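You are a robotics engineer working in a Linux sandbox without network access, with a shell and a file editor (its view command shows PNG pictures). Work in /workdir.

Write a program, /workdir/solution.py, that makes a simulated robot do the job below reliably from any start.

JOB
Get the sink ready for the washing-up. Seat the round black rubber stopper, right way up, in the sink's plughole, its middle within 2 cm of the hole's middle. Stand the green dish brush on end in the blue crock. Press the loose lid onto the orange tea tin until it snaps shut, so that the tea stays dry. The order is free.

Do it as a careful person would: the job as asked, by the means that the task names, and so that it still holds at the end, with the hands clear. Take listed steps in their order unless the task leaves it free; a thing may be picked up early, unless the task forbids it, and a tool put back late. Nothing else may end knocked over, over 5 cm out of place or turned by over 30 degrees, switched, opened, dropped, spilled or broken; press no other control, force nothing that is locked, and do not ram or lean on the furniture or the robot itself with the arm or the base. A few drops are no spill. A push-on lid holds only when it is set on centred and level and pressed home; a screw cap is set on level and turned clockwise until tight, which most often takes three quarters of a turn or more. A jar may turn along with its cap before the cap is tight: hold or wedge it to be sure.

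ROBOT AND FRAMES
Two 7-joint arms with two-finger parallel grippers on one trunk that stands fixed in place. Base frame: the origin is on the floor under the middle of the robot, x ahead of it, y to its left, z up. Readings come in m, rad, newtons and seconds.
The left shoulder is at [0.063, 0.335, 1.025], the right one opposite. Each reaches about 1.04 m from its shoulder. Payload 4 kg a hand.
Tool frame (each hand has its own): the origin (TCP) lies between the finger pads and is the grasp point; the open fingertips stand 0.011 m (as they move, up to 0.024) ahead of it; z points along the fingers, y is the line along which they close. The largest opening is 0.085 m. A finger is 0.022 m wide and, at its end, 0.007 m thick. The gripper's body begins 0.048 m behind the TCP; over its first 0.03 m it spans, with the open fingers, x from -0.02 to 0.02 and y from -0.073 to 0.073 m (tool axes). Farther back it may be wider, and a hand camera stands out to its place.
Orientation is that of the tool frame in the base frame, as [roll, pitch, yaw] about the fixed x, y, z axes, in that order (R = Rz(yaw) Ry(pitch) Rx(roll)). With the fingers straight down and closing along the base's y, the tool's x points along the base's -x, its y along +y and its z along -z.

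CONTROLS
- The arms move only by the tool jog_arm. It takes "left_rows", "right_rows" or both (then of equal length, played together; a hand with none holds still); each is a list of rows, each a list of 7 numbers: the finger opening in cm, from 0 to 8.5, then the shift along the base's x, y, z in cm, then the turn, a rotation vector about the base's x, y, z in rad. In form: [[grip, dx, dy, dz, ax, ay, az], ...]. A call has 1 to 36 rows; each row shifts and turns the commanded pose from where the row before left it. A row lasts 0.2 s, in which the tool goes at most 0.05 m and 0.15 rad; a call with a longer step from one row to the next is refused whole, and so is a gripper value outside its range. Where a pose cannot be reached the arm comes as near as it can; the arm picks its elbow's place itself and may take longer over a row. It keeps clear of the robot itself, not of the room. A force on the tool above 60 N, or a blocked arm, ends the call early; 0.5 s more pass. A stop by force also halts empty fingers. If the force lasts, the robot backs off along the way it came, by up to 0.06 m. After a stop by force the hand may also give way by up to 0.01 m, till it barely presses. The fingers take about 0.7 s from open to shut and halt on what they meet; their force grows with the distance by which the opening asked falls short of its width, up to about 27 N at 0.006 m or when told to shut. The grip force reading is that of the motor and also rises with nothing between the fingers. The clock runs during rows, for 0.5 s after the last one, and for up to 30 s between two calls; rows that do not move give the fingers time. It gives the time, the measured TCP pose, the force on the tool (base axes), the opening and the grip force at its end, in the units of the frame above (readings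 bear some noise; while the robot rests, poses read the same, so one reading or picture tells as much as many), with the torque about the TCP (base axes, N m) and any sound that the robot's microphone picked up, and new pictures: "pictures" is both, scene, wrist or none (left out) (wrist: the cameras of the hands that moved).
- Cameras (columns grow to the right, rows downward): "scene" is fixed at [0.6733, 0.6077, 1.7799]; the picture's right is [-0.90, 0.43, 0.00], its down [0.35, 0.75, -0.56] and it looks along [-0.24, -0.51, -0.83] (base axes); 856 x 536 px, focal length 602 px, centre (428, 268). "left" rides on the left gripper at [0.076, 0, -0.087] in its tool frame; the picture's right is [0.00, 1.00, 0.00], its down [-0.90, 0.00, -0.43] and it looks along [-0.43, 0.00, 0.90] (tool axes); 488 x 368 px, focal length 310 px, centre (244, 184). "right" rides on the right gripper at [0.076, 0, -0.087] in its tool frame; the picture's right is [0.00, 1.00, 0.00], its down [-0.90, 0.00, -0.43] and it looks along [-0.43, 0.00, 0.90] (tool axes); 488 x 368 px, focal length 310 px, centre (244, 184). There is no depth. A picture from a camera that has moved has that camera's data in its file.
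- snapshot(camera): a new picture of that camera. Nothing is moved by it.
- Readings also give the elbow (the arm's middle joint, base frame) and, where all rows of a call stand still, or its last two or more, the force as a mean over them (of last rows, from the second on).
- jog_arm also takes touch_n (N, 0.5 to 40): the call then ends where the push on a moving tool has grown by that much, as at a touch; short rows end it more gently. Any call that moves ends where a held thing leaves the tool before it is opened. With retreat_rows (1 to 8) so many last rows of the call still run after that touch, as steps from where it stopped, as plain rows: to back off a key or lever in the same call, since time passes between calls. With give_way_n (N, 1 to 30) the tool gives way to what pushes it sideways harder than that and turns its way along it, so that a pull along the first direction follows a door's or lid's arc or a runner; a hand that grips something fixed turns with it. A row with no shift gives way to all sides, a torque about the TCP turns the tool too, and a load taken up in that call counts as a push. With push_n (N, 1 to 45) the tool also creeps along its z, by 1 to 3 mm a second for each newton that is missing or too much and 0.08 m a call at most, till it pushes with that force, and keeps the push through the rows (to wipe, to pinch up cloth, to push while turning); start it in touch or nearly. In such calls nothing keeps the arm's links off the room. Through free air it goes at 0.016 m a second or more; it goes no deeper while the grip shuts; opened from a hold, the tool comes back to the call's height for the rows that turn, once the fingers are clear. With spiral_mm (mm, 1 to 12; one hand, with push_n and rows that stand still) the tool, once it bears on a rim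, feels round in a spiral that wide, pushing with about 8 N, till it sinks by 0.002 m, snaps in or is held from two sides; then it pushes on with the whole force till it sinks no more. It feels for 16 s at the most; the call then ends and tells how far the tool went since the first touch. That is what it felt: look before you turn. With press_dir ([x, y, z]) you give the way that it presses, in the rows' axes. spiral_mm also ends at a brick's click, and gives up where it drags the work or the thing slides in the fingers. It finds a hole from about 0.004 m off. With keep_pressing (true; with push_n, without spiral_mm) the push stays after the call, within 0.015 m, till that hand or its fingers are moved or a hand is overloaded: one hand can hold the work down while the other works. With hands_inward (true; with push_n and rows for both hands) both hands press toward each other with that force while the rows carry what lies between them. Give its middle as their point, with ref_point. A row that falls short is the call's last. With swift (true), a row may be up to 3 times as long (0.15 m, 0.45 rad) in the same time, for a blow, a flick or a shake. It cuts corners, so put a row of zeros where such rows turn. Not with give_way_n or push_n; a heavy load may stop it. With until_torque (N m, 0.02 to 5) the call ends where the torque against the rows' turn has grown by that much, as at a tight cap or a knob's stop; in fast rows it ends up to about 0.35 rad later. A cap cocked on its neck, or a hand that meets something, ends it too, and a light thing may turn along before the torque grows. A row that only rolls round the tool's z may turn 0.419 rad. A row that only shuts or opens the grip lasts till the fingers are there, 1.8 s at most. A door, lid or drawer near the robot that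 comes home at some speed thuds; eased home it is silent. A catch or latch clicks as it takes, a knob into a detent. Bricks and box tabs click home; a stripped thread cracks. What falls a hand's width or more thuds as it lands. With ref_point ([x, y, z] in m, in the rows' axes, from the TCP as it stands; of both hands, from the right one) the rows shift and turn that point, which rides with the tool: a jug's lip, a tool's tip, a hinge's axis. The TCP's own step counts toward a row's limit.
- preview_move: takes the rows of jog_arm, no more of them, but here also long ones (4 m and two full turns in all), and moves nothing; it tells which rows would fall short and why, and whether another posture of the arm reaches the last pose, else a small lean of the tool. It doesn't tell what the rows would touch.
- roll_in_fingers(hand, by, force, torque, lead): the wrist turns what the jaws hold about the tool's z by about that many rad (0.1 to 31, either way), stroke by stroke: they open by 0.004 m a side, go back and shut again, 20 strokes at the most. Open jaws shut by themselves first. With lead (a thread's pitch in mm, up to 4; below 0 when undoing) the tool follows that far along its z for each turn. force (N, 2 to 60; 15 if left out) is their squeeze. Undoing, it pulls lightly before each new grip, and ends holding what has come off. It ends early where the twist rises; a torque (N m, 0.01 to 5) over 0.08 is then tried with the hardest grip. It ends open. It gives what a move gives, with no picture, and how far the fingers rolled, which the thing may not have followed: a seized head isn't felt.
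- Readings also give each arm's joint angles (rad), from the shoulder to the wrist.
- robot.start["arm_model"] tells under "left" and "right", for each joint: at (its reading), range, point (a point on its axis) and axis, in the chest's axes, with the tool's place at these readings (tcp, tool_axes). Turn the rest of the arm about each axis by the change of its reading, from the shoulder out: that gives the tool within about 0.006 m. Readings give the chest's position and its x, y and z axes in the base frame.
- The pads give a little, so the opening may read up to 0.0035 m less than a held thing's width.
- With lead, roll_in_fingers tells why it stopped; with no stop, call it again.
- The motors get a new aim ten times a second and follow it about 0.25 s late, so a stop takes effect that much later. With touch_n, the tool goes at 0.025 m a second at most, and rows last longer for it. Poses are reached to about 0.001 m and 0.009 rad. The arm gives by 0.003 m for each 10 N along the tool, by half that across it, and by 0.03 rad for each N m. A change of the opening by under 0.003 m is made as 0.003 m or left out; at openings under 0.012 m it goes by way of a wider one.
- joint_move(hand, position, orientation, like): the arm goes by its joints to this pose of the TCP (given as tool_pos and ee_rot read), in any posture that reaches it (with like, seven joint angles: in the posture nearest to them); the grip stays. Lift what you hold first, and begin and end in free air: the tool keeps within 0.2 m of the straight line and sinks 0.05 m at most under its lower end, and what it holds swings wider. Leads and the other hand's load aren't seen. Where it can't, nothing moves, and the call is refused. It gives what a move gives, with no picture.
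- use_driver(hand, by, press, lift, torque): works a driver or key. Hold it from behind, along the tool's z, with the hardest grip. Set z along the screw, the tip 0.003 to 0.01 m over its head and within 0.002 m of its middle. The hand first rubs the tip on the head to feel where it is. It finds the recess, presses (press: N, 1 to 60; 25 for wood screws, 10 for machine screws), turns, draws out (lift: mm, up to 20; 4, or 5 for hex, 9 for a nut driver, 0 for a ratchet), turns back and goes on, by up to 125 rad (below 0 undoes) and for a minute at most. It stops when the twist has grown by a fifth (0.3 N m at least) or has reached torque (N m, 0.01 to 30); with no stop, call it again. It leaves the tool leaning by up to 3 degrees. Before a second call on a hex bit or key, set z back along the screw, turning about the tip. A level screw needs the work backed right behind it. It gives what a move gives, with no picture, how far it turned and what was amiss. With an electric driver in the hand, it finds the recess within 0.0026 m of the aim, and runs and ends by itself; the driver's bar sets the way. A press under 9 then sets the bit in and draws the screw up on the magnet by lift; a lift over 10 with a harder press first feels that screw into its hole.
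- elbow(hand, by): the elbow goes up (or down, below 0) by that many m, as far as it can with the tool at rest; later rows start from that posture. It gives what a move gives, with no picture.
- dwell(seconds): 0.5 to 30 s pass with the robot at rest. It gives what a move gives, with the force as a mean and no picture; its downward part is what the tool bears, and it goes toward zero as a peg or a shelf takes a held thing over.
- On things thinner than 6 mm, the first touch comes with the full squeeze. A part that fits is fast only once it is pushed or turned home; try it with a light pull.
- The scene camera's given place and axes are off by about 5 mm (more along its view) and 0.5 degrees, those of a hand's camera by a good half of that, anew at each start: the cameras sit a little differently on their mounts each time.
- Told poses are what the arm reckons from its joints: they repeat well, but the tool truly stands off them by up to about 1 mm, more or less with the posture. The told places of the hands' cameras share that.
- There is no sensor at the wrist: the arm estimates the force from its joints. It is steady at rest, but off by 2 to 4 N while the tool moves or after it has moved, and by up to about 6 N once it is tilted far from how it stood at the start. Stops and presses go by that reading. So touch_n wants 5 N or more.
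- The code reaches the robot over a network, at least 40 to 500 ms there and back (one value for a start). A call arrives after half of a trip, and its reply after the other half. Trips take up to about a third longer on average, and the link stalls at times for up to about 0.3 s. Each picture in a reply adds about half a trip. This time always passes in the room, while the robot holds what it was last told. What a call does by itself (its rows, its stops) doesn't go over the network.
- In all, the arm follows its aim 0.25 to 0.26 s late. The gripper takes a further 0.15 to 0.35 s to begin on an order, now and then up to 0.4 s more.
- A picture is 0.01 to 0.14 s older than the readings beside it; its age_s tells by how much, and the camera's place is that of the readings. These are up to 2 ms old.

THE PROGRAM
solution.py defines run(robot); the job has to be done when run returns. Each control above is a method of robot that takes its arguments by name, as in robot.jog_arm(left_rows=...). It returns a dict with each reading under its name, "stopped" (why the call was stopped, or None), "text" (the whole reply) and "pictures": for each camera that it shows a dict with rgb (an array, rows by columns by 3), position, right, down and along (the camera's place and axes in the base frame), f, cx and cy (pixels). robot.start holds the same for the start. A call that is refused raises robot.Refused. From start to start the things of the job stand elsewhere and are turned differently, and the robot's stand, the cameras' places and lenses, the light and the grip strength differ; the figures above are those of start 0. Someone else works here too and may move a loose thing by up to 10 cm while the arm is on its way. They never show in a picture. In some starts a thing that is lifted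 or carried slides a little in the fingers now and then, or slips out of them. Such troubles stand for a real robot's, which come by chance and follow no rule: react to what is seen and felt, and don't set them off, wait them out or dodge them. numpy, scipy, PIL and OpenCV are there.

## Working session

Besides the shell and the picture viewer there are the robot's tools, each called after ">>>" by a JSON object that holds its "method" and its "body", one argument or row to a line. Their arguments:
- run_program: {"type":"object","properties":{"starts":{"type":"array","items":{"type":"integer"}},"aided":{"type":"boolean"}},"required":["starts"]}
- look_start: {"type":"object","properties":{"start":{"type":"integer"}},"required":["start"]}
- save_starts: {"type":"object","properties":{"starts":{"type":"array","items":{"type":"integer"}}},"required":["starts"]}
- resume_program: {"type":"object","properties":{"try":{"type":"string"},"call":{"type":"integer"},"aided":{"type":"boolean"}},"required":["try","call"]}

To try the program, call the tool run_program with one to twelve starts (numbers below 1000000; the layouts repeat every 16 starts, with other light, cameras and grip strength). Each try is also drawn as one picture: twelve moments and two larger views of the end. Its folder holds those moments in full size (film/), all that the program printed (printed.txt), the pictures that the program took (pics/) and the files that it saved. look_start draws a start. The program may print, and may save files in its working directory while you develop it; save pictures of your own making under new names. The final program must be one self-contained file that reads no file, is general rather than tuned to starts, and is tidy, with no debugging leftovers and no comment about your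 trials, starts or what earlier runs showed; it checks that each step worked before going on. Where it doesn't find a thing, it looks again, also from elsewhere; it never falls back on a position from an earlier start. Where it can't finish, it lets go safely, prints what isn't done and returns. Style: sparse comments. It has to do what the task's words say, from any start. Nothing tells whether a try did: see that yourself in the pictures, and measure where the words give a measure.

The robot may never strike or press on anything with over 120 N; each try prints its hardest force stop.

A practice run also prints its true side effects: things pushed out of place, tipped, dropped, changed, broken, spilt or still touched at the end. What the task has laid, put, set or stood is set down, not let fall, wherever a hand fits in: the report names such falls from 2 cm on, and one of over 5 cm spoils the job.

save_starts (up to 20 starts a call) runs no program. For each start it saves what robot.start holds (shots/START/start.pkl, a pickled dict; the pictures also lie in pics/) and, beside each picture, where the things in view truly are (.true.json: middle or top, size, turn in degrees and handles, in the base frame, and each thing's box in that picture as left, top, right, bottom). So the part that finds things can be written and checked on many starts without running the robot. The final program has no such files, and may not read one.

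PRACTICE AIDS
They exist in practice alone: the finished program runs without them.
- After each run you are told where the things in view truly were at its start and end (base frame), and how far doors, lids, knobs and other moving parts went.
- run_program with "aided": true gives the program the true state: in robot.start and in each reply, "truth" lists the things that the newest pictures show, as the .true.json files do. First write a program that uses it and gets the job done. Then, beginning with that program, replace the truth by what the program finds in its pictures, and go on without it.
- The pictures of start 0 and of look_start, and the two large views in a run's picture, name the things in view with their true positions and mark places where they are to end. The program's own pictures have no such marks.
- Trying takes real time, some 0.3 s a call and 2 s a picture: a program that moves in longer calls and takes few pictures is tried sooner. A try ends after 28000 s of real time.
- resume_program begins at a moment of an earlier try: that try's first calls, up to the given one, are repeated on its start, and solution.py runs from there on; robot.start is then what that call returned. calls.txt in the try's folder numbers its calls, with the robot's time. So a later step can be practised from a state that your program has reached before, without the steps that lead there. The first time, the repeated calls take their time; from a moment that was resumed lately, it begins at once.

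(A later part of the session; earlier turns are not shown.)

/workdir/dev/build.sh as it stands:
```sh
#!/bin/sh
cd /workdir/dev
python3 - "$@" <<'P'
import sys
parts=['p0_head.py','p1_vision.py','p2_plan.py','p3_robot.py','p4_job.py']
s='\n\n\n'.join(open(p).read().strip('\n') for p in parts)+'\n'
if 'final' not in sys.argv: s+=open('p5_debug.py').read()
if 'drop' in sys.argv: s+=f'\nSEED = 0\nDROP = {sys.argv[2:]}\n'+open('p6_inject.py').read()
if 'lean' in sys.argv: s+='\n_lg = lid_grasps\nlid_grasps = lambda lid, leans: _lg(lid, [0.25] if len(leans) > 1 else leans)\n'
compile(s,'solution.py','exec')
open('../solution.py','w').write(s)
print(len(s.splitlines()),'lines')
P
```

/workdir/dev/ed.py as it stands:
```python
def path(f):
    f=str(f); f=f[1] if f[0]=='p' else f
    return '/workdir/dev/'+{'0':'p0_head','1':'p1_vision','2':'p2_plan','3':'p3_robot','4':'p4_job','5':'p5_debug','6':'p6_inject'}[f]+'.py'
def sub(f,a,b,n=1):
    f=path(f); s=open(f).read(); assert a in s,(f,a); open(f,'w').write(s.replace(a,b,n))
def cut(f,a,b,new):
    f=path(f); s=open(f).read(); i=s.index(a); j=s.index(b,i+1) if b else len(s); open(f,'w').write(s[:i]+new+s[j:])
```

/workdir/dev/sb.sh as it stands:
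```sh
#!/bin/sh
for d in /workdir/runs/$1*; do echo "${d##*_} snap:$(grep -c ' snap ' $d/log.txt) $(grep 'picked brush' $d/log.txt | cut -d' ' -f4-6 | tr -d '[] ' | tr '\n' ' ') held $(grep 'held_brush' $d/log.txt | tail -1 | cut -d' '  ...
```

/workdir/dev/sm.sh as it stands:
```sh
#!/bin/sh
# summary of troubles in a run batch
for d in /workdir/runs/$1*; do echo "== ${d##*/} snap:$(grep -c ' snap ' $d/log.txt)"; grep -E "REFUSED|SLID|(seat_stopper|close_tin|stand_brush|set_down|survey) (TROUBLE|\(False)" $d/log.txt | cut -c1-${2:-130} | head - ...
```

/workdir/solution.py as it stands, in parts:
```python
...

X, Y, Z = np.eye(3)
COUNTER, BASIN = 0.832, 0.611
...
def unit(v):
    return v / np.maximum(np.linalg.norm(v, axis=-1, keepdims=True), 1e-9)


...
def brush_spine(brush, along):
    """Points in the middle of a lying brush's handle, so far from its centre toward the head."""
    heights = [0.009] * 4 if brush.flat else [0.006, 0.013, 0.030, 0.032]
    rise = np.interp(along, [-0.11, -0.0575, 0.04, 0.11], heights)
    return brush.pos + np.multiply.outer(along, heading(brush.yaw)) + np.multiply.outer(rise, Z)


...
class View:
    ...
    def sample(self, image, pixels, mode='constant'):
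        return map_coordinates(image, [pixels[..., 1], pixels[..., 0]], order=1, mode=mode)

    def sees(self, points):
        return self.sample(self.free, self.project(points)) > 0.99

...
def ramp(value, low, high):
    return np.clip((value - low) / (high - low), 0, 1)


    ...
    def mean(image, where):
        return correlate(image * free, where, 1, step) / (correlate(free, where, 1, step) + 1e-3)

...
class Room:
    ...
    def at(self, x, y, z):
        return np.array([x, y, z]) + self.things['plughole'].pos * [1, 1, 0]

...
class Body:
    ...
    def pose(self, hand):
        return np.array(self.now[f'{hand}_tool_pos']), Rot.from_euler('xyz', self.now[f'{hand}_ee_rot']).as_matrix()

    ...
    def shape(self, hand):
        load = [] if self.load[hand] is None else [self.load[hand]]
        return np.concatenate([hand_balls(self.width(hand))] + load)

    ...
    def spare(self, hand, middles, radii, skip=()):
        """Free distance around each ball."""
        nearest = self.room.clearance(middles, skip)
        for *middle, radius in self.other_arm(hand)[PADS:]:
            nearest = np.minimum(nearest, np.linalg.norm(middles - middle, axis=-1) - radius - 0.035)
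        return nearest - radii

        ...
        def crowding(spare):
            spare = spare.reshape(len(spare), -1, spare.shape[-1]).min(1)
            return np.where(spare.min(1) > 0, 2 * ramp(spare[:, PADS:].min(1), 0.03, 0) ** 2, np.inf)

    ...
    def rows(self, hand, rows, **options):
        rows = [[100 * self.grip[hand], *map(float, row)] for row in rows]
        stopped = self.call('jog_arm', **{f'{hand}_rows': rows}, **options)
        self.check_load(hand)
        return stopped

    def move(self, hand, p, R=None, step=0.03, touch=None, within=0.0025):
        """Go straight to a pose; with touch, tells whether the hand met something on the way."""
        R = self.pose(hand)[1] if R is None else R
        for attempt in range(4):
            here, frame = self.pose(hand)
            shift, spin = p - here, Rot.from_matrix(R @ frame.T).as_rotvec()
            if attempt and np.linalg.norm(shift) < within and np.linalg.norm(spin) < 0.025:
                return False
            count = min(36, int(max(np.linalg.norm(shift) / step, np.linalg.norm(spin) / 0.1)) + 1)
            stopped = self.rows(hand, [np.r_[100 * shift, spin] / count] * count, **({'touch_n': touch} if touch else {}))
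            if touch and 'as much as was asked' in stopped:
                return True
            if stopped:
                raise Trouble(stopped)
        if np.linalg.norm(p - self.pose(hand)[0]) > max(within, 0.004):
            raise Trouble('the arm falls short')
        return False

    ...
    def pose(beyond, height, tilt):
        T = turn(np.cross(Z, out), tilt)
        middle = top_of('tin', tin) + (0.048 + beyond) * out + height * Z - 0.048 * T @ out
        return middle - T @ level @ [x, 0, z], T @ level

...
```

>>> {"method": "run_program", "body": {
  "starts": [78,79,81,82,83,84,85,86,88,89,90,92],
  "aided": true
}}

```text
start 78: the program ran to its end; ended at 310 s after 126 calls; force stops 0; side effects: none; picture: runs/019_start78/film.png
truly, at the start (base frame, m): rubber sink stopper middle [0.42, -0.22, 0.627], turned -90.0 degrees; sink's plughole top [0.639, -0.337, 0.612], turned -90.0 degrees; dish brush middle [0.772, -0.037, 0.851], turned 12.0 degrees; utensil crock middle [0.361, 0.148, 0.912], turned 35.0 degrees; tea tin middle [0.318, 0.308, 0.888], turned 23.0 degrees; lid middle [0.48, 0.37, 0.841], turned -90.0 degrees
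truly, at the end (base frame, m): rubber sink stopper middle [0.641, -0.336, 0.627], turned 15.0 degrees; sink's plughole top [0.639, -0.337, 0.612], turned -90.0 degrees; dish brush middle [0.374, 0.116, 0.942], turned 106.0 degrees; utensil crock middle [0.361, 0.148, 0.912], turned 35.0 degrees; tea tin middle [0.314, 0.309, 0.888], turned 23.0 degrees; lid middle [0.314, 0.309, 0.939], turned -66.0 degrees
truly, parts that move: tap spout turns from 0 (shut) to -50 (open) degrees: 0 at the start, 0 to 0 on the way, 0 at the end; tap lever turns from 0 (shut) to 36 (open) degrees: -0 at the start, -0 to -0 on the way, -0 at the end; tap heat collar turns from 0 (shut) to 40 (open) degrees: 0 at the start, 0 to 0 on the way, 0 at the end
Trying again: the brush is not where it was

start 79: the program ran to its end; ended at 247 s after 111 calls; force stops 0; side effects: none; picture: runs/019_start79/film.png
truly, at the start (base frame, m): rubber sink stopper middle [0.37, -0.17, 0.627], turned -90.0 degrees; sink's plughole top [0.589, -0.287, 0.612], turned -90.0 degrees; dish brush middle [0.555, 0.05, 0.851], turned 88.0 degrees; utensil crock middle [0.396, 0.212, 0.912], turned -159.0 degrees; tea tin middle [0.473, 0.525, 0.888], turned -50.0 degrees; lid middle [0.43, 0.42, 0.841], turned -90.0 degrees; tap spout middle [0.733, -0.27, 1.132], turned to 0.0 degrees (shut 0.0, open -50.0)
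truly, at the end (base frame, m): rubber sink stopper middle [0.589, -0.29, 0.628], turned 165.0 degrees; sink's plughole top [0.589, -0.287, 0.612], turned -90.0 degrees; dish brush middle [0.393, 0.175, 0.943], turned 84.0 degrees; utensil crock middle [0.396, 0.212, 0.912], turned -159.0 degrees; tea tin middle [0.474, 0.529, 0.888], turned -50.0 degrees; lid middle [0.474, 0.529, 0.939], turned -50.0 degrees
truly, parts that move: tap spout turns from 0 (shut) to -50 (open) degrees: 0 at the start, 0 to 0 on the way, 0 at the end; tap lever turns from 0 (shut) to 36 (open) degrees: -0 at the start, -0 to -0 on the way, -0 at the end; tap heat collar turns from 0 (shut) to 40 (open) degrees: 0 at the start, 0 to 0 on the way, 0 at the end

start 81: the program ran to its end; ended at 369 s after 159 calls; force stops 0; side effects: none; picture: runs/019_start81/film.png
truly, at the start (base frame, m): rubber sink stopper middle [0.42, -0.22, 0.627], turned -90.0 degrees; sink's plughole top [0.639, -0.337, 0.612], turned -90.0 degrees; dish brush middle [0.702, 0.18, 0.851], turned 13.0 degrees; utensil crock middle [0.619, 0.011, 0.912], turned 1.0 degrees; tea tin middle [0.619, 0.414, 0.888], turned 104.0 degrees; lid middle [0.48, 0.37, 0.841], turned -90.0 degrees
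truly, at the end (base frame, m): rubber sink stopper middle [0.645, -0.336, 0.627], turned 165.0 degrees; sink's plughole top [0.639, -0.337, 0.612], turned -90.0 degrees; dish brush middle [0.611, -0.025, 0.943], turned 69.0 degrees; utensil crock middle [0.619, 0.011, 0.912], turned 1.0 degrees; tea tin middle [0.623, 0.418, 0.888], turned 104.0 degrees
truly, parts that move: tap spout turns from 0 (shut) to -50 (open) degrees: 0 at the start, 0 to 0 on the way, 0 at the end; tap lever turns from 0 (shut) to 36 (open) degrees: -0 at the start, -0 to -0 on the way, -0 at the end; tap heat collar turns from 0 (shut) to 40 (open) degrees: 0 at the start, 0 to 0 on the way, 0 at the end
Trying again: no free way to the crock

start 82: the program ran to its end; ended at 450 s after 184 calls; force stops 0; side effects: none; picture: runs/019_start82/film.png
truly, at the start (base frame, m): rubber sink stopper middle [0.42, -0.17, 0.627], turned -90.0 degrees; sink's plughole top [0.639, -0.287, 0.612], turned -90.0 degrees; dish brush middle [0.857, 0.199, 0.851], turned -130.0 degrees; utensil crock middle [0.361, 0.287, 0.912], turned -100.0 degrees; tea tin middle [0.616, 0.35, 0.888], turned -74.0 degrees; tap spout middle [0.783, -0.27, 1.132], turned to 0.0 degrees (shut 0.0, open -50.0)
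truly, at the end (base frame, m): rubber sink stopper middle [0.64, -0.289, 0.629], turned 16.0 degrees; sink's plughole top [0.639, -0.287, 0.612], turned -90.0 degrees; dish brush middle [0.365, 0.318, 0.941], turned -94.0 degrees; utensil crock middle [0.361, 0.287, 0.912], turned -100.0 degrees; tea tin middle [0.615, 0.346, 0.888], turned -74.0 degrees
truly, parts that move: tap spout turns from 0 (shut) to -50 (open) degrees: 0 at the start, 0 to 0 on the way, 0 at the end; tap lever turns from 0 (shut) to 36 (open) degrees: -0 at the start, -0 to -0 on the way, -0 at the end; tap heat collar turns from 0 (shut) to 40 (open) degrees: 0 at the start, 0 to 0 on the way, 0 at the end
Trying again: the brush is not where it was
Trying again: it slipped out of the fingers

start 83: the program ran to its end; ended at 272 s after 110 calls; force stops 0; side effects: none; picture: runs/019_start83/film.png
truly, at the start (base frame, m): rubber sink stopper middle [0.42, -0.22, 0.627], turned -90.0 degrees; sink's plughole top [0.639, -0.337, 0.612], turned -90.0 degrees; dish brush middle [0.668, 0.142, 0.851], turned -94.0 degrees; utensil crock middle [0.491, 0.224, 0.912], turned -25.0 degrees; tea tin middle [0.352, 0.295, 0.888], turned 92.0 degrees
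truly, at the end (base frame, m): rubber sink stopper middle [0.641, -0.335, 0.627], turned 164.0 degrees; sink's plughole top [0.639, -0.337, 0.612], turned -90.0 degrees; dish brush middle [0.476, 0.213, 0.936], turned 54.0 degrees; utensil crock middle [0.491, 0.224, 0.912], turned -25.0 degrees; tea tin middle [0.349, 0.293, 0.888], turned 93.0 degrees; lid middle [0.349, 0.293, 0.939], turned -87.0 degrees
truly, parts that move: tap spout turns from 0 (shut) to -50 (open) degrees: 0 at the start, 0 to 0 on the way, 0 at the end; tap lever turns from 0 (shut) to 36 (open) degrees: -0 at the start, -0 to -0 on the way, -0 at the end; tap heat collar turns from 0 (shut) to 40 (open) degrees: 0 at the start, 0 to 0 on the way, 0 at the end

start 84: the program ran to its end; ended at 327 s after 131 calls; force stops 0; side effects: none; picture: runs/019_start84/film.png
truly, at the start (base frame, m): rubber sink stopper middle [0.42, -0.27, 0.627], turned -90.0 degrees; sink's plughole top [0.639, -0.387, 0.612], turned -90.0 degrees; dish brush middle [0.805, 0.132, 0.851], turned -136.0 degrees; utensil crock middle [0.513, -0.001, 0.912], turned 73.0 degrees; tea tin middle [0.591, 0.218, 0.888], turned -148.0 degrees; lid middle [0.48, 0.32, 0.841], turned -90.0 degrees
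truly, at the end (base frame, m): rubber sink stopper middle [0.638, -0.389, 0.629], turned 74.0 degrees; dish brush middle [0.507, 0.034, 0.942], turned -97.0 degrees; utensil crock middle [0.513, -0.001, 0.912], turned 73.0 degrees
truly, parts that move: tap spout turns from 0 (shut) to -50 (open) degrees: 0 at the start, 0 to 0 on the way, 0 at the end; tap lever turns from 0 (shut) to 36 (open) degrees: -0 at the start, -0 to -0 on the way, -0 at the end; tap heat collar turns from 0 (shut) to 40 (open) degrees: 0 at the start, 0 to 0 on the way, 0 at the end

start 85: the program ran to its end; ended at 392 s after 179 calls; force stops 0; side effects: none; picture: runs/019_start85/film.png
truly, at the start (base frame, m): rubber sink stopper middle [0.42, -0.27, 0.627], turned -90.0 degrees; sink's plughole top [0.639, -0.387, 0.612], turned -90.0 degrees; dish brush middle [0.806, 0.125, 0.851], turned -151.0 degrees; utensil crock middle [0.352, -0.003, 0.912], turned 94.0 degrees; tea tin middle [0.424, 0.148, 0.888], turned 85.0 degrees; lid middle [0.48, 0.32, 0.841], turned -90.0 degrees
truly, at the end (base frame, m): rubber sink stopper middle [0.641, -0.388, 0.629], turned 16.0 degrees; sink's plughole top [0.639, -0.387, 0.612], turned -90.0 degrees; dish brush middle [0.36, -0.031, 0.94], turned 109.0 degrees; utensil crock middle [0.352, -0.003, 0.912], turned 94.0 degrees; tea tin middle [0.428, 0.144, 0.888], turned 86.0 degrees
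truly, parts that move: tap spout turns from 0 (shut) to -50 (open) degrees: 0 at the start, 0 to 0 on the way, 0 at the end
Trying again: the lid does not slip over the rim

start 86: the program ran to its end; ended at 361 s after 174 calls; force stops 0; side effects: none; picture: runs/019_start86/film.png
truly, at the start (base frame, m): rubber sink stopper middle [0.42, -0.22, 0.627], turned -90.0 degrees; sink's plughole top [0.639, -0.337, 0.612], turned -90.0 degrees; dish brush middle [0.711, 0.132, 0.851], turned -42.0 degrees; utensil crock middle [0.333, 0.201, 0.912], turned 124.0 degrees; tea tin middle [0.621, 0.308, 0.888], turned 161.0 degrees; lid middle [0.48, 0.37, 0.841], turned -90.0 degrees
truly, at the end (base frame, m): rubber sink stopper middle [0.635, -0.336, 0.629], turned 165.0 degrees; sink's plughole top [0.639, -0.337, 0.612], turned -90.0 degrees; dish brush middle [0.342, 0.166, 0.943], turned 99.0 degrees; utensil crock middle [0.333, 0.201, 0.912], turned 124.0 degrees; tea tin middle [0.625, 0.309, 0.888], turned 161.0 degrees
truly, parts that move: tap spout turns from 0 (shut) to -50 (open) degrees: 0 at the start, 0 to 0 on the way, 0 at the end; tap lever turns from 0 (shut) to 36 (open) degrees: -0 at the start, -0 to -0 on the way, -0 at the end; tap heat collar turns from 0 (shut) to 40 (open) degrees: 0 at the start, 0 to 0 on the way, 0 at the end
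Trying again: the brush is not where it was
Trying again: it slipped out of the fingers

start 88: the program ran to its end; ended at 253 s after 113 calls; force stops 0; side effects: none; picture: runs/019_start88/film.png
truly, at the start (base frame, m): rubber sink stopper middle [0.42, -0.27, 0.627], turned -90.0 degrees; sink's plughole top [0.639, -0.387, 0.612], turned -90.0 degrees; dish brush middle [0.795, 0.223, 0.851], turned -39.0 degrees; utensil crock middle [0.367, 0.005, 0.912], turned -93.0 degrees; tea tin middle [0.35, 0.131, 0.888], turned 96.0 degrees; lid middle [0.48, 0.32, 0.841], turned -90.0 degrees
truly, at the end (base frame, m): rubber sink stopper middle [0.639, -0.388, 0.629], turned 134.0 degrees; sink's plughole top [0.639, -0.387, 0.612], turned -90.0 degrees; dish brush middle [0.338, 0.01, 0.94], turned -8.0 degrees; utensil crock middle [0.367, 0.005, 0.912], turned -93.0 degrees; tea tin middle [0.348, 0.128, 0.888], turned 97.0 degrees
truly, parts that move: tap spout turns from 0 (shut) to -50 (open) degrees: 0 at the start, 0 to 0 on the way, 0 at the end; tap lever turns from 0 (shut) to 36 (open) degrees: -0 at the start, -0 to -0 on the way, -0 at the end; tap heat collar turns from 0 (shut) to 40 (open) degrees: 0 at the start, 0 to 0 on the way, 0 at the end

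start 89: the program ran to its end; ended at 332 s after 158 calls; force stops 0; side effects: none; picture: runs/019_start89/film.png
truly, at the start (base frame, m): rubber sink stopper middle [0.42, -0.22, 0.627], turned -90.0 degrees; sink's plughole top [0.639, -0.337, 0.612], turned -90.0 degrees; dish brush middle [0.688, 0.318, 0.851], turned 166.0 degrees; utensil crock middle [0.502, 0.142, 0.912], turned 48.0 degrees; tea tin middle [0.327, 0.313, 0.888], turned 46.0 degrees; lid middle [0.48, 0.37, 0.841], turned -90.0 degrees; tap spout middle [0.783, -0.32, 1.132], turned to 0.0 degrees (shut 0.0, open -50.0)
truly, at the end (base frame, m): rubber sink stopper middle [0.638, -0.336, 0.628], turned -165.0 degrees; sink's plughole top [0.639, -0.337, 0.612], turned -90.0 degrees; dish brush middle [0.487, 0.174, 0.943], turned -76.0 degrees; utensil crock middle [0.502, 0.142, 0.912], turned 48.0 degrees; tea tin middle [0.323, 0.312, 0.888], turned 46.0 degrees; lid middle [0.323, 0.312, 0.939], turned -134.0 degrees
truly, parts that move: tap spout turns from 0 (shut) to -50 (open) degrees: 0 at the start, 0 to 0 on the way, 0 at the end; tap lever turns from 0 (shut) to 36 (open) degrees: -0 at the start, -0 to -0 on the way, -0 at the end; tap heat collar turns from 0 (shut) to 40 (open) degrees: 0 at the start, 0 to 0 on the way, 0 at the end
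Trying again: the brush is not where it was

start 90: the program ran to its end; ended at 408 s after 172 calls; force stops 0; side effects: none; picture: runs/019_start90/film.png
truly, at the start (base frame, m): rubber sink stopper middle [0.646, -0.278, 0.627], turned -8.0 degrees; sink's plughole top [0.639, -0.387, 0.612], turned -90.0 degrees; dish brush middle [0.765, 0.113, 0.851], turned -102.0 degrees; utensil crock middle [0.365, -0.07, 0.912], turned 142.0 degrees; tea tin middle [0.367, 0.218, 0.888], turned -62.0 degrees; lid middle [0.48, 0.32, 0.841], turned -90.0 degrees
truly, at the end (base frame, m): rubber sink stopper middle [0.64, -0.385, 0.628], turned -8.0 degrees; sink's plughole top [0.639, -0.387, 0.612], turned -90.0 degrees; dish brush middle [0.368, -0.098, 0.94], turned 92.0 degrees; utensil crock middle [0.365, -0.07, 0.912], turned 142.0 degrees; tea tin middle [0.362, 0.22, 0.888], turned -63.0 degrees; lid middle [0.362, 0.22, 0.939], turned -63.0 degrees
truly, parts that move: tap spout turns from 0 (shut) to -50 (open) degrees: 0 at the start, 0 to 0 on the way, 0 at the end; tap lever turns from 0 (shut) to 36 (open) degrees: -0 at the start, -0 to -0 on the way, -0 at the end; tap heat collar turns from 0 (shut) to 40 (open) degrees: 0 at the start, 0 to 0 on the way, 0 at the end
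Trying again: it slipped out of the fingers
Trying again: the brush is not where it was

start 92: the program ran to its end; ended at 314 s after 145 calls; force stops 0; side effects: none; picture: runs/019_start92/film.png
truly, at the start (base frame, m): rubber sink stopper middle [0.42, -0.22, 0.627], turned -90.0 degrees; sink's plughole top [0.639, -0.337, 0.612], turned -90.0 degrees; dish brush middle [0.598, 0.19, 0.851], turned 178.0 degrees; utensil crock middle [0.382, 0.196, 0.912], turned -123.0 degrees; tea tin middle [0.359, 0.41, 0.888], turned -128.0 degrees; lid middle [0.48, 0.37, 0.841], turned -90.0 degrees; tap spout middle [0.783, -0.32, 1.132], turned to 0.0 degrees (shut 0.0, open -50.0)
truly, at the end (base frame, m): rubber sink stopper middle [0.637, -0.338, 0.628], turned 165.0 degrees; sink's plughole top [0.639, -0.337, 0.612], turned -90.0 degrees; dish brush middle [0.396, 0.164, 0.942], turned 106.0 degrees; utensil crock middle [0.382, 0.196, 0.912], turned -123.0 degrees; tea tin middle [0.354, 0.409, 0.888], turned -129.0 degrees; lid middle [0.354, 0.409, 0.939], turned -129.0 degrees
truly, parts that move: tap spout turns from 0 (shut) to -50 (open) degrees: 0 at the start, 0 to 0 on the way, 0 at the end; tap lever turns from 0 (shut) to 36 (open) degrees: -0 at the start, -0 to -0 on the way, -0 at the end; tap heat collar turns from 0 (shut) to 40 (open) degrees: 0 at the start, 0 to 0 on the way, 0 at the end
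```

```bash
cd /workdir && dev/sb.sh 019 | grep -v -E "^\[" ; dev/sm.sh 019 130 10 | grep -v REFUSED; grep -h "lower" runs/019*/log.txt | awk '{printf "%s ",$3}'; echo; grep -B14 -A3 "does not slip" runs/019_start85/log.txt | cut -c1-170; grep -B8 -A2 "no free way to the crock" runs/019_start81/log.txt | cut -c1-170
```

```text
start78 snap:1 120.8,0.0,104.4,  held 116.4,-0.0,107.1, tilt 99 111 
start79 snap:1 -170.3,-0.0,57.2,  held -167.3,0.0,53.2, tilt 102 108 
start81 snap:1 136.4,0.0,78.0, -147.7,-0.0,84.9,  held -145.0,0.0,82.3, tilt 100 109 
start82 snap:1 118.0,0.0,96.8, 118.0,-0.0,96.8, 174.5,-0.0,29.9,  held 175.9,0.0,15.9, tilt 104 114 
start83 snap:1 120.8,0.0,104.4,  held 120.3,0.0,106.9, tilt 119 120 
start84 snap:1 118.0,-0.0,96.8, -174.5,-0.0,29.9,  held -176.2,-0.0,43.5, tilt 103 111 
start85 snap:1 90.9,-0.0,80.2, 131.0,0.0,113.9,  held 143.5,-0.0,105.1, tilt 91 116 
start86 snap:1 -118.9,-0.0,-9.1, 120.8,-0.0,104.4, 120.8,0.0,104.4,  held 116.1,0.0,101.0, tilt 99 108 
start88 snap:1 120.8,-0.0,104.4,  held 111.6,0.0,104.4, tilt 101 115 
start89 snap:1 104.5,0.0,60.5, -147.7,0.0,84.9,  held -140.4,0.0,84.5, tilt 100 110 
start90 snap:1 -118.0,-0.0,96.8, -118.8,4.6,-5.7, 120.8,-0.0,104.4,  held 125.7,0.0,98.3, tilt 103 117 
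start92 snap:1 112.0,-0.0,43.5, 136.4,0.0,78.0,  held 123.9,0.0,87.4, tilt 101 111 
== 019_start78 snap:1
[80] stand_brush TROUBLE the brush is not where it was
== 019_start79 snap:1
[55] SLID lid [0.0, 0.0, 6.0] tilt 0 z 1.039 after 4.3
[100] SLID brush [-4.0, 1.0, -1.0] tilt 87 z 0.953 after 37.7
== 019_start81 snap:1
[106] stand_brush TROUBLE no free way to the crock
== 019_start82 snap:1
[81] stand_brush TROUBLE the brush is not where it was
[103] SLID brush [-31.0, -3.0, 47.0] tilt 1 z 0.851 after 2.2
[103] set_down TROUBLE it slipped out of the fingers
[103] stand_brush TROUBLE it slipped out of the fingers
== 019_start83 snap:1
== 019_start84 snap:1
[25] SLID stopper [-3.0, -2.0, 3.0] tilt 10 z 0.649 after 14.4
[87] SLID brush [-0.0, 0.0, -9.0] tilt 2 z 0.898 after 14.3
[113] SLID brush [-2.0, -0.0, 5.0] tilt 90 z 1.141 after 14.1
[119] SLID brush [-5.0, -0.0, 1.0] tilt 88 z 0.952 after 32.6
== 019_start85 snap:1
[52] SLID lid [-0.0, 0.0, 6.0] tilt 0 z 1.067 after 3.0
[55] SLID lid [1.0, -1.0, 10.0] tilt 11 z 0.968 after 6.8
[57] close_tin TROUBLE the lid does not slip over the rim
[85] SLID lid [-1.0, 1.0, 6.0] tilt 1 z 1.066 after 2.8
[86] SLID lid [0.0, 0.0, 10.0] tilt 1 z 1.043 after 4.5
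[131] SLID brush [4.0, -0.0, 6.0] tilt 7 z 0.886 after 21.7
[165] SLID brush [3.0, -0.0, 5.0] tilt 91 z 0.952 after 34.7
== 019_start86 snap:1
[51] SLID lid [0.0, 0.0, 6.0] tilt 0 z 1.039 after 4.8
[79] stand_brush TROUBLE the brush is not where it was
[127] SLID brush [-224.0, 4.0, 90.0] tilt 4 z 0.852 after 2.7
[127] stand_brush TROUBLE it slipped out of the fingers
== 019_start88 snap:1
[55] SLID lid [-1.0, -1.0, 5.0] tilt 0 z 1.067 after 2.8
[96] SLID brush [-4.0, 1.0, 2.0] tilt 88 z 1.144 after 10.4
[101] SLID brush [-5.0, -1.0, 1.0] tilt 92 z 0.952 after 27.1
== 019_start89 snap:1
[62] SLID lid [-0.0, -1.0, 5.0] tilt 1 z 1.039 after 4.8
[90] stand_brush TROUBLE the brush is not where it was
[116] SLID brush [8.0, -1.0, 5.0] tilt 5 z 0.891 after 20.8
== 019_start90 snap:1
[86] SLID brush [35.0, -4.0, 43.0] tilt 0 z 0.851 after 2.3
[86] set_down TROUBLE it slipped out of the fingers
[86] stand_brush TROUBLE it slipped out of the fingers
[106] stand_brush TROUBLE the brush is not where it was
[161] SLID brush [-6.0, -1.0, 2.0] tilt 93 z 0.951 after 30.5
== 019_start92 snap:1
[101] SLID brush [4.0, -0.0, 3.0] tilt 3 z 1.069 after 11.6
[102] SLID brush [6.0, 1.0, 2.0] tilt 5 z 0.892 after 19.3
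[125] SLID brush [-2.0, -1.0, 5.0] tilt 6 z 1.063 after 2.7
-0.001 0.0067 -0.0008 0.0115 -0.001 inf 0.0071 0.0071 inf 0.0021 -0.0011 0.0008 0.0084 inf 0.0068 0.0069 0.0155 0.0036 0.0069 0.0048 inf 0.007 -0.0007 0.0068 -0.0013 0.0032 0.004 -0.0013 inf 0.0028 -0.0006 0.003 0.0075 
[50] picked lid [0.0, 14.2, 0.0]
[50] lid_inverted False 0.0s
[51]    T lid [0.48, 0.32, 0.896] -90.0 0
[52]    T lid [0.479, 0.319, 1.067] -90.0 0
[52] SLID lid [-0.0, 0.0, 6.0] tilt 0 z 1.067 after 3.0
[53]    T lid [0.428, 0.197, 1.038] -95.0 0
[53] begin ('the tin', 'left', (0.1), [0.428, 0.197, 1.049], [0.0, 0.0, -1.0], '') 0.0s
[54] held_lid ([0.0, 14.2, 0.0], [-0.2, 20.3, 0.0], [0.1, -0.2, 11.0]) 0.0s
[54]   match tin 0.832 0.87 [0.425, 0.148] ([0.7, -0.3], (0.8))
[55]    T lid [0.43, 0.141, 0.968] -95.0 11
[55] SLID lid [1.0, -1.0, 10.0] tilt 11 z 0.968 after 6.8
[56]    T lid [0.43, 0.141, 0.953] -95.0 12
[56]    stop jog_arm stopped in row 7 (left hand): the force on the tool changed by as much None [0.4321, 0.1396, 0.9731] [-1.4, 1.1, 2.1]
[57]    stop jog_arm stopped in row 3 (left hand): the force on the tool changed by as much None [0.4318, 0.1398, 0.9733] [-0.9, 1.5, 1.9]
[57] close_tin TROUBLE the lid does not slip over the rim
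[59]    T lid [0.43, 0.141, 0.983] -94.0 10
[60]    T lid [0.426, 0.199, 1.029] -94.0 10
[61] plan ('left', 840, 968, (0.31)) 1.2s
[98]    T dish brush [0.649, 0.111, 1.085] 33.0 35
[99]    T dish brush [0.623, 0.026, 1.148] 40.0 66
[100]    T dish brush [0.624, 0.001, 1.145] 107.0 85
[100] begin ('the crock', 'left', (2.92), [0.623, 0.005, 1.197], [0.31, -0.74, -0.6], '') 0.4s
[105] begin ('a place to look from', 'right', (1.45), [0.423, -0.079, 1.205], [0.7, 0.35, -0.63], '') 0.0s
[106] held_brush ([132.1, 0.0, 75.5], [0.92, -0.0, 0.39]) 0.0s
[106]   match crock 0.832 0.86 [0.619, 0.011] ([-0.1, 0.1], '')
[106] plan ('left', 15, 0, None) 0.0s
[106] stand_brush TROUBLE no free way to the crock
[108] plan ('left', 840, 672, (1.13)) 1.1s
[109]    T dish brush [0.615, 0.028, 1.146] 41.0 67
```

```bash
cd /workdir/dev && ./build.sh final && cd .. && (python3 -m pyflakes solution.py 2>&1 | head); awk 'length>120{print FILENAME": "FNR": "length}' dev/p[0-4]_*.py; python3 - <<'E'
import ast,re
s=open('/workdir/solution.py').read(); t=ast.parse(s)
names=[n.name for n in ast.walk(t) if isinstance(n,(ast.FunctionDef,ast.ClassDef))]+[x.id for n in t.body if isinstance(n,ast.Assign) for tt in n.targets for x in ast.walk(tt) if isinstance(x,ast.Name)]+[a.asname or a.name for n in t.body if isinstance(n,(ast.Import,ast.ImportFrom)) for a in n.names]
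print([n for n in names if len(re.findall(r'\b'+n+r'\b',s))<2])
E
grep -n "#" solution.py
```

```text
1336 lines
python3.13: No module named pyflakes
dev/p1_vision.py: 246: 128
dev/p1_vision.py: 247: 128
dev/p1_vision.py: 273: 124
dev/p3_robot.py: 101: 145
dev/p3_robot.py: 188: 122
dev/p4_job.py: 281: 125
dev/p4_job.py: 282: 123
dev/p4_job.py: 430: 122
['run', 'X']
19:# Between two places the whole arm and its load stay this high above the counter.
30:# pos is the middle of the thing's foot. A brush's yaw points to its head, and it is flat when on its back.
75:# ---------------------------------------------------------------- vision
175:# Edges of the open finger pad on the +y side, in the tool frame.
265:        # The sides that face the camera show the skirt and its mirror image.
318:        # On its back, the bristles hide the green of the head.
399:# ---------------------------------------------------------------- planning
551:# ---------------------------------------------------------------- moving and looking
814:# ---------------------------------------------------------------- the job
816:# Scores from which a match counts: with a second view that agrees, and on its own.
819:# Places to look at, from the plughole.
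825:# Places to hold the brush, from its middle toward its head.
828:# Ways to set the lid on: the quarter turn of the hand, and the side of the corner that is hooked first.
832:# held tells how the thing will sit in the tool frame.
```

```bash
cd /workdir/dev && for a in "p1_vision.py 244,248" "p1_vision.py 272,274" "p3_robot.py 96,102" "p3_robot.py 187,189" "p4_job.py 276,284" "p4_job.py 429,432"; do set -- $a; sed -n "$2p" $1; echo ...; done
```

```text
        # On its back, the bristles hide the green of the head.
        crown = view.project(brush_spine(brush, 0.088) + rings)
        bristly = view.sample(view.green, crown).mean() < 0.08 and np.abs(np.diff(view.sample(view.light, crown))).mean() > 0.07
        plain = bristly == flat and unit(view.eye - brush.pos)[2] > 0.6 and view.sees(brush_spine(brush, [-0.115, 0.115])).all()
        misfit = max((0.16 if flat else 0.195) - (head - tail), head - tail - 0.225)
...
    pixels, seen = view.project(points), view.sees(points)
    body = view.sample(cv2.dilate(view.green, np.ones((7, 7), np.uint8)), pixels[seen & (along > -0.092) & (along < 0.055)])
    beyond = view.sample(bright, pixels[seen & clear & (np.abs(along) > 0.11)])
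...
        middles, radii = arm.balls(path.reshape(-1, 7), balls)
        slack = np.minimum(path - arm.low, arm.high - path).min(1)
        total = (np.take(costs, index) + crowding(self.spare(hand, middles, radii, skip).reshape(*path.shape[:2], -1))
                 + ramp(slack, 0.45, 0.1).sum(1) + 0.3 * np.abs(path[..., 2]).max(1) ** 2
                 + 0.06 * np.abs(path[:, 0] - now).sum(1)
                 + ramp(np.abs(path[..., 5]).min(1), 0.25, 0) + 2 * ramp(np.abs(np.diff(path, axis=1, prepend=path[:, :1])).max((1, 2)), 0.5, 1))
        if not here:
...
            count = min(36, int(max(np.linalg.norm(shift) / step, np.linalg.norm(spin) / 0.1)) + 1)
            stopped = self.rows(hand, [np.r_[100 * shift, spin] / count] * count, **({'touch_n': touch} if touch else {}))
            if touch and 'as much as was asked' in stopped:
...
        """Lay a thing that is still held on a free spot, the way it lay."""
        hand, (name, thing, p, R) = self.holder(), self.source
        if name == 'stopper':
            spots = [self.room.at(x, y, BASIN) for x, y in product((-0.2, -0.16), (-0.06, 0.06))]
        else:
            spots = [self.room.at(x, y, COUNTER) for x, y in product(np.arange(-0.24, 0.1, 0.05), np.arange(0.4, 0.9, 0.05))]
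        ends = [thing._replace(pos=spot, yaw=thing.yaw + spin) for spot, spin in product(spots, np.arange(12) * np.pi / 6)]
        height = TRAVEL + max(self.overhang(hand, R) - 0.05, 0)
        routes, costs = [], []
...
    def pick_brush(self):
        """Take the brush by the handle, as it stands straighter on its head; if it lies badly for that, turn it first."""
        for holds, dearest in ((HANDLE, 5.5), (HANDLE, 7), (HANDLE + NECK, np.inf)):
            self.search(['brush'], [COUNTER, BASIN])
...
```

```bash
cd /workdir/dev && python3 - <<'E'
from ed import *
sub(0,"X, Y, Z = np.eye(3)","Y, Z = np.eye(3)[1:]")
sub(1,'''        bristly = view.sample(view.green, crown).mean() < 0.08 and np.abs(np.diff(view.sample(view.light, crown))).mean() > 0.07
        plain = bristly == flat and unit(view.eye - brush.pos)[2] > 0.6 and view.sees(brush_spine(brush, [-0.115, 0.115])).all()
''','''        bristly = (view.sample(view.green, crown).mean() < 0.08
                   and np.abs(np.diff(view.sample(view.light, crown))).mean() > 0.07)
        plain = (bristly == flat and unit(view.eye - brush.pos)[2] > 0.6
                 and view.sees(brush_spine(brush, [-0.115, 0.115])).all())
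''')
sub(1,'''    body = view.sample(cv2.dilate(view.green, np.ones((7, 7), np.uint8)), pixels[seen & (along > -0.092) & (along < 0.055)])
''','''    green = cv2.dilate(view.green, np.ones((7, 7), np.uint8))
    body = view.sample(green, pixels[seen & (along > -0.092) & (along < 0.055)])
''')
cut(3,"        total = (np.take(costs, index)","        if not here:",'''        jump = np.abs(np.diff(path, axis=1, prepend=path[:, :1])).max((1, 2))
        total = (np.take(costs, index) + crowding(self.spare(hand, middles, radii, skip).reshape(*path.shape[:2], -1))
                 + ramp(slack, 0.45, 0.1).sum(1) + 2 * ramp(jump, 0.5, 1) + 0.06 * np.abs(path[:, 0] - now).sum(1)
                 + 0.3 * np.abs(path[..., 2]).max(1) ** 2 + ramp(np.abs(path[..., 5]).min(1), 0.25, 0))
''')
sub(3,'''            stopped = self.rows(hand, [np.r_[100 * shift, spin] / count] * count, **({'touch_n': touch} if touch else {}))
''','''            stopped = self.rows(hand, [np.r_[100 * shift, spin] / count] * count, **options)
''')
sub(3,'''        R = self.pose(hand)[1] if R is None else R
''','''        R = self.pose(hand)[1] if R is None else R
        options = {'touch_n': touch} if touch else {}
''')
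sub(4,'''            spots = [self.room.at(x, y, BASIN) for x, y in product((-0.2, -0.16), (-0.06, 0.06))]
        else:
            spots = [self.room.at(x, y, COUNTER) for x, y in product(np.arange(-0.24, 0.1, 0.05), np.arange(0.4, 0.9, 0.05))]
        ends = [thing._replace(pos=spot, yaw=thing.yaw + spin) for spot, spin in product(spots, np.arange(12) * np.pi / 6)]
''','''            spots = product((-0.2, -0.16), (-0.06, 0.06), [BASIN])
        else:
            spots = product(np.arange(-0.24, 0.1, 0.05), np.arange(0.4, 0.9, 0.05), [COUNTER])
        ends = [thing._replace(pos=self.room.at(*spot), yaw=thing.yaw + spin)
                for spot, spin in product(spots, np.arange(12) * np.pi / 6)]
''')
sub(4,'"""Take the brush by the handle, as it stands straighter on its head; if it lies badly for that, turn it first."""','"""Take the brush by the handle, as it stands straighter on its head; turn it first if it lies badly."""')
E
./build.sh final; awk 'length>120{print FNR": "length}' ../solution.py; grep -n "\bX\b" ../solution.py
```

```text
1341 lines
```

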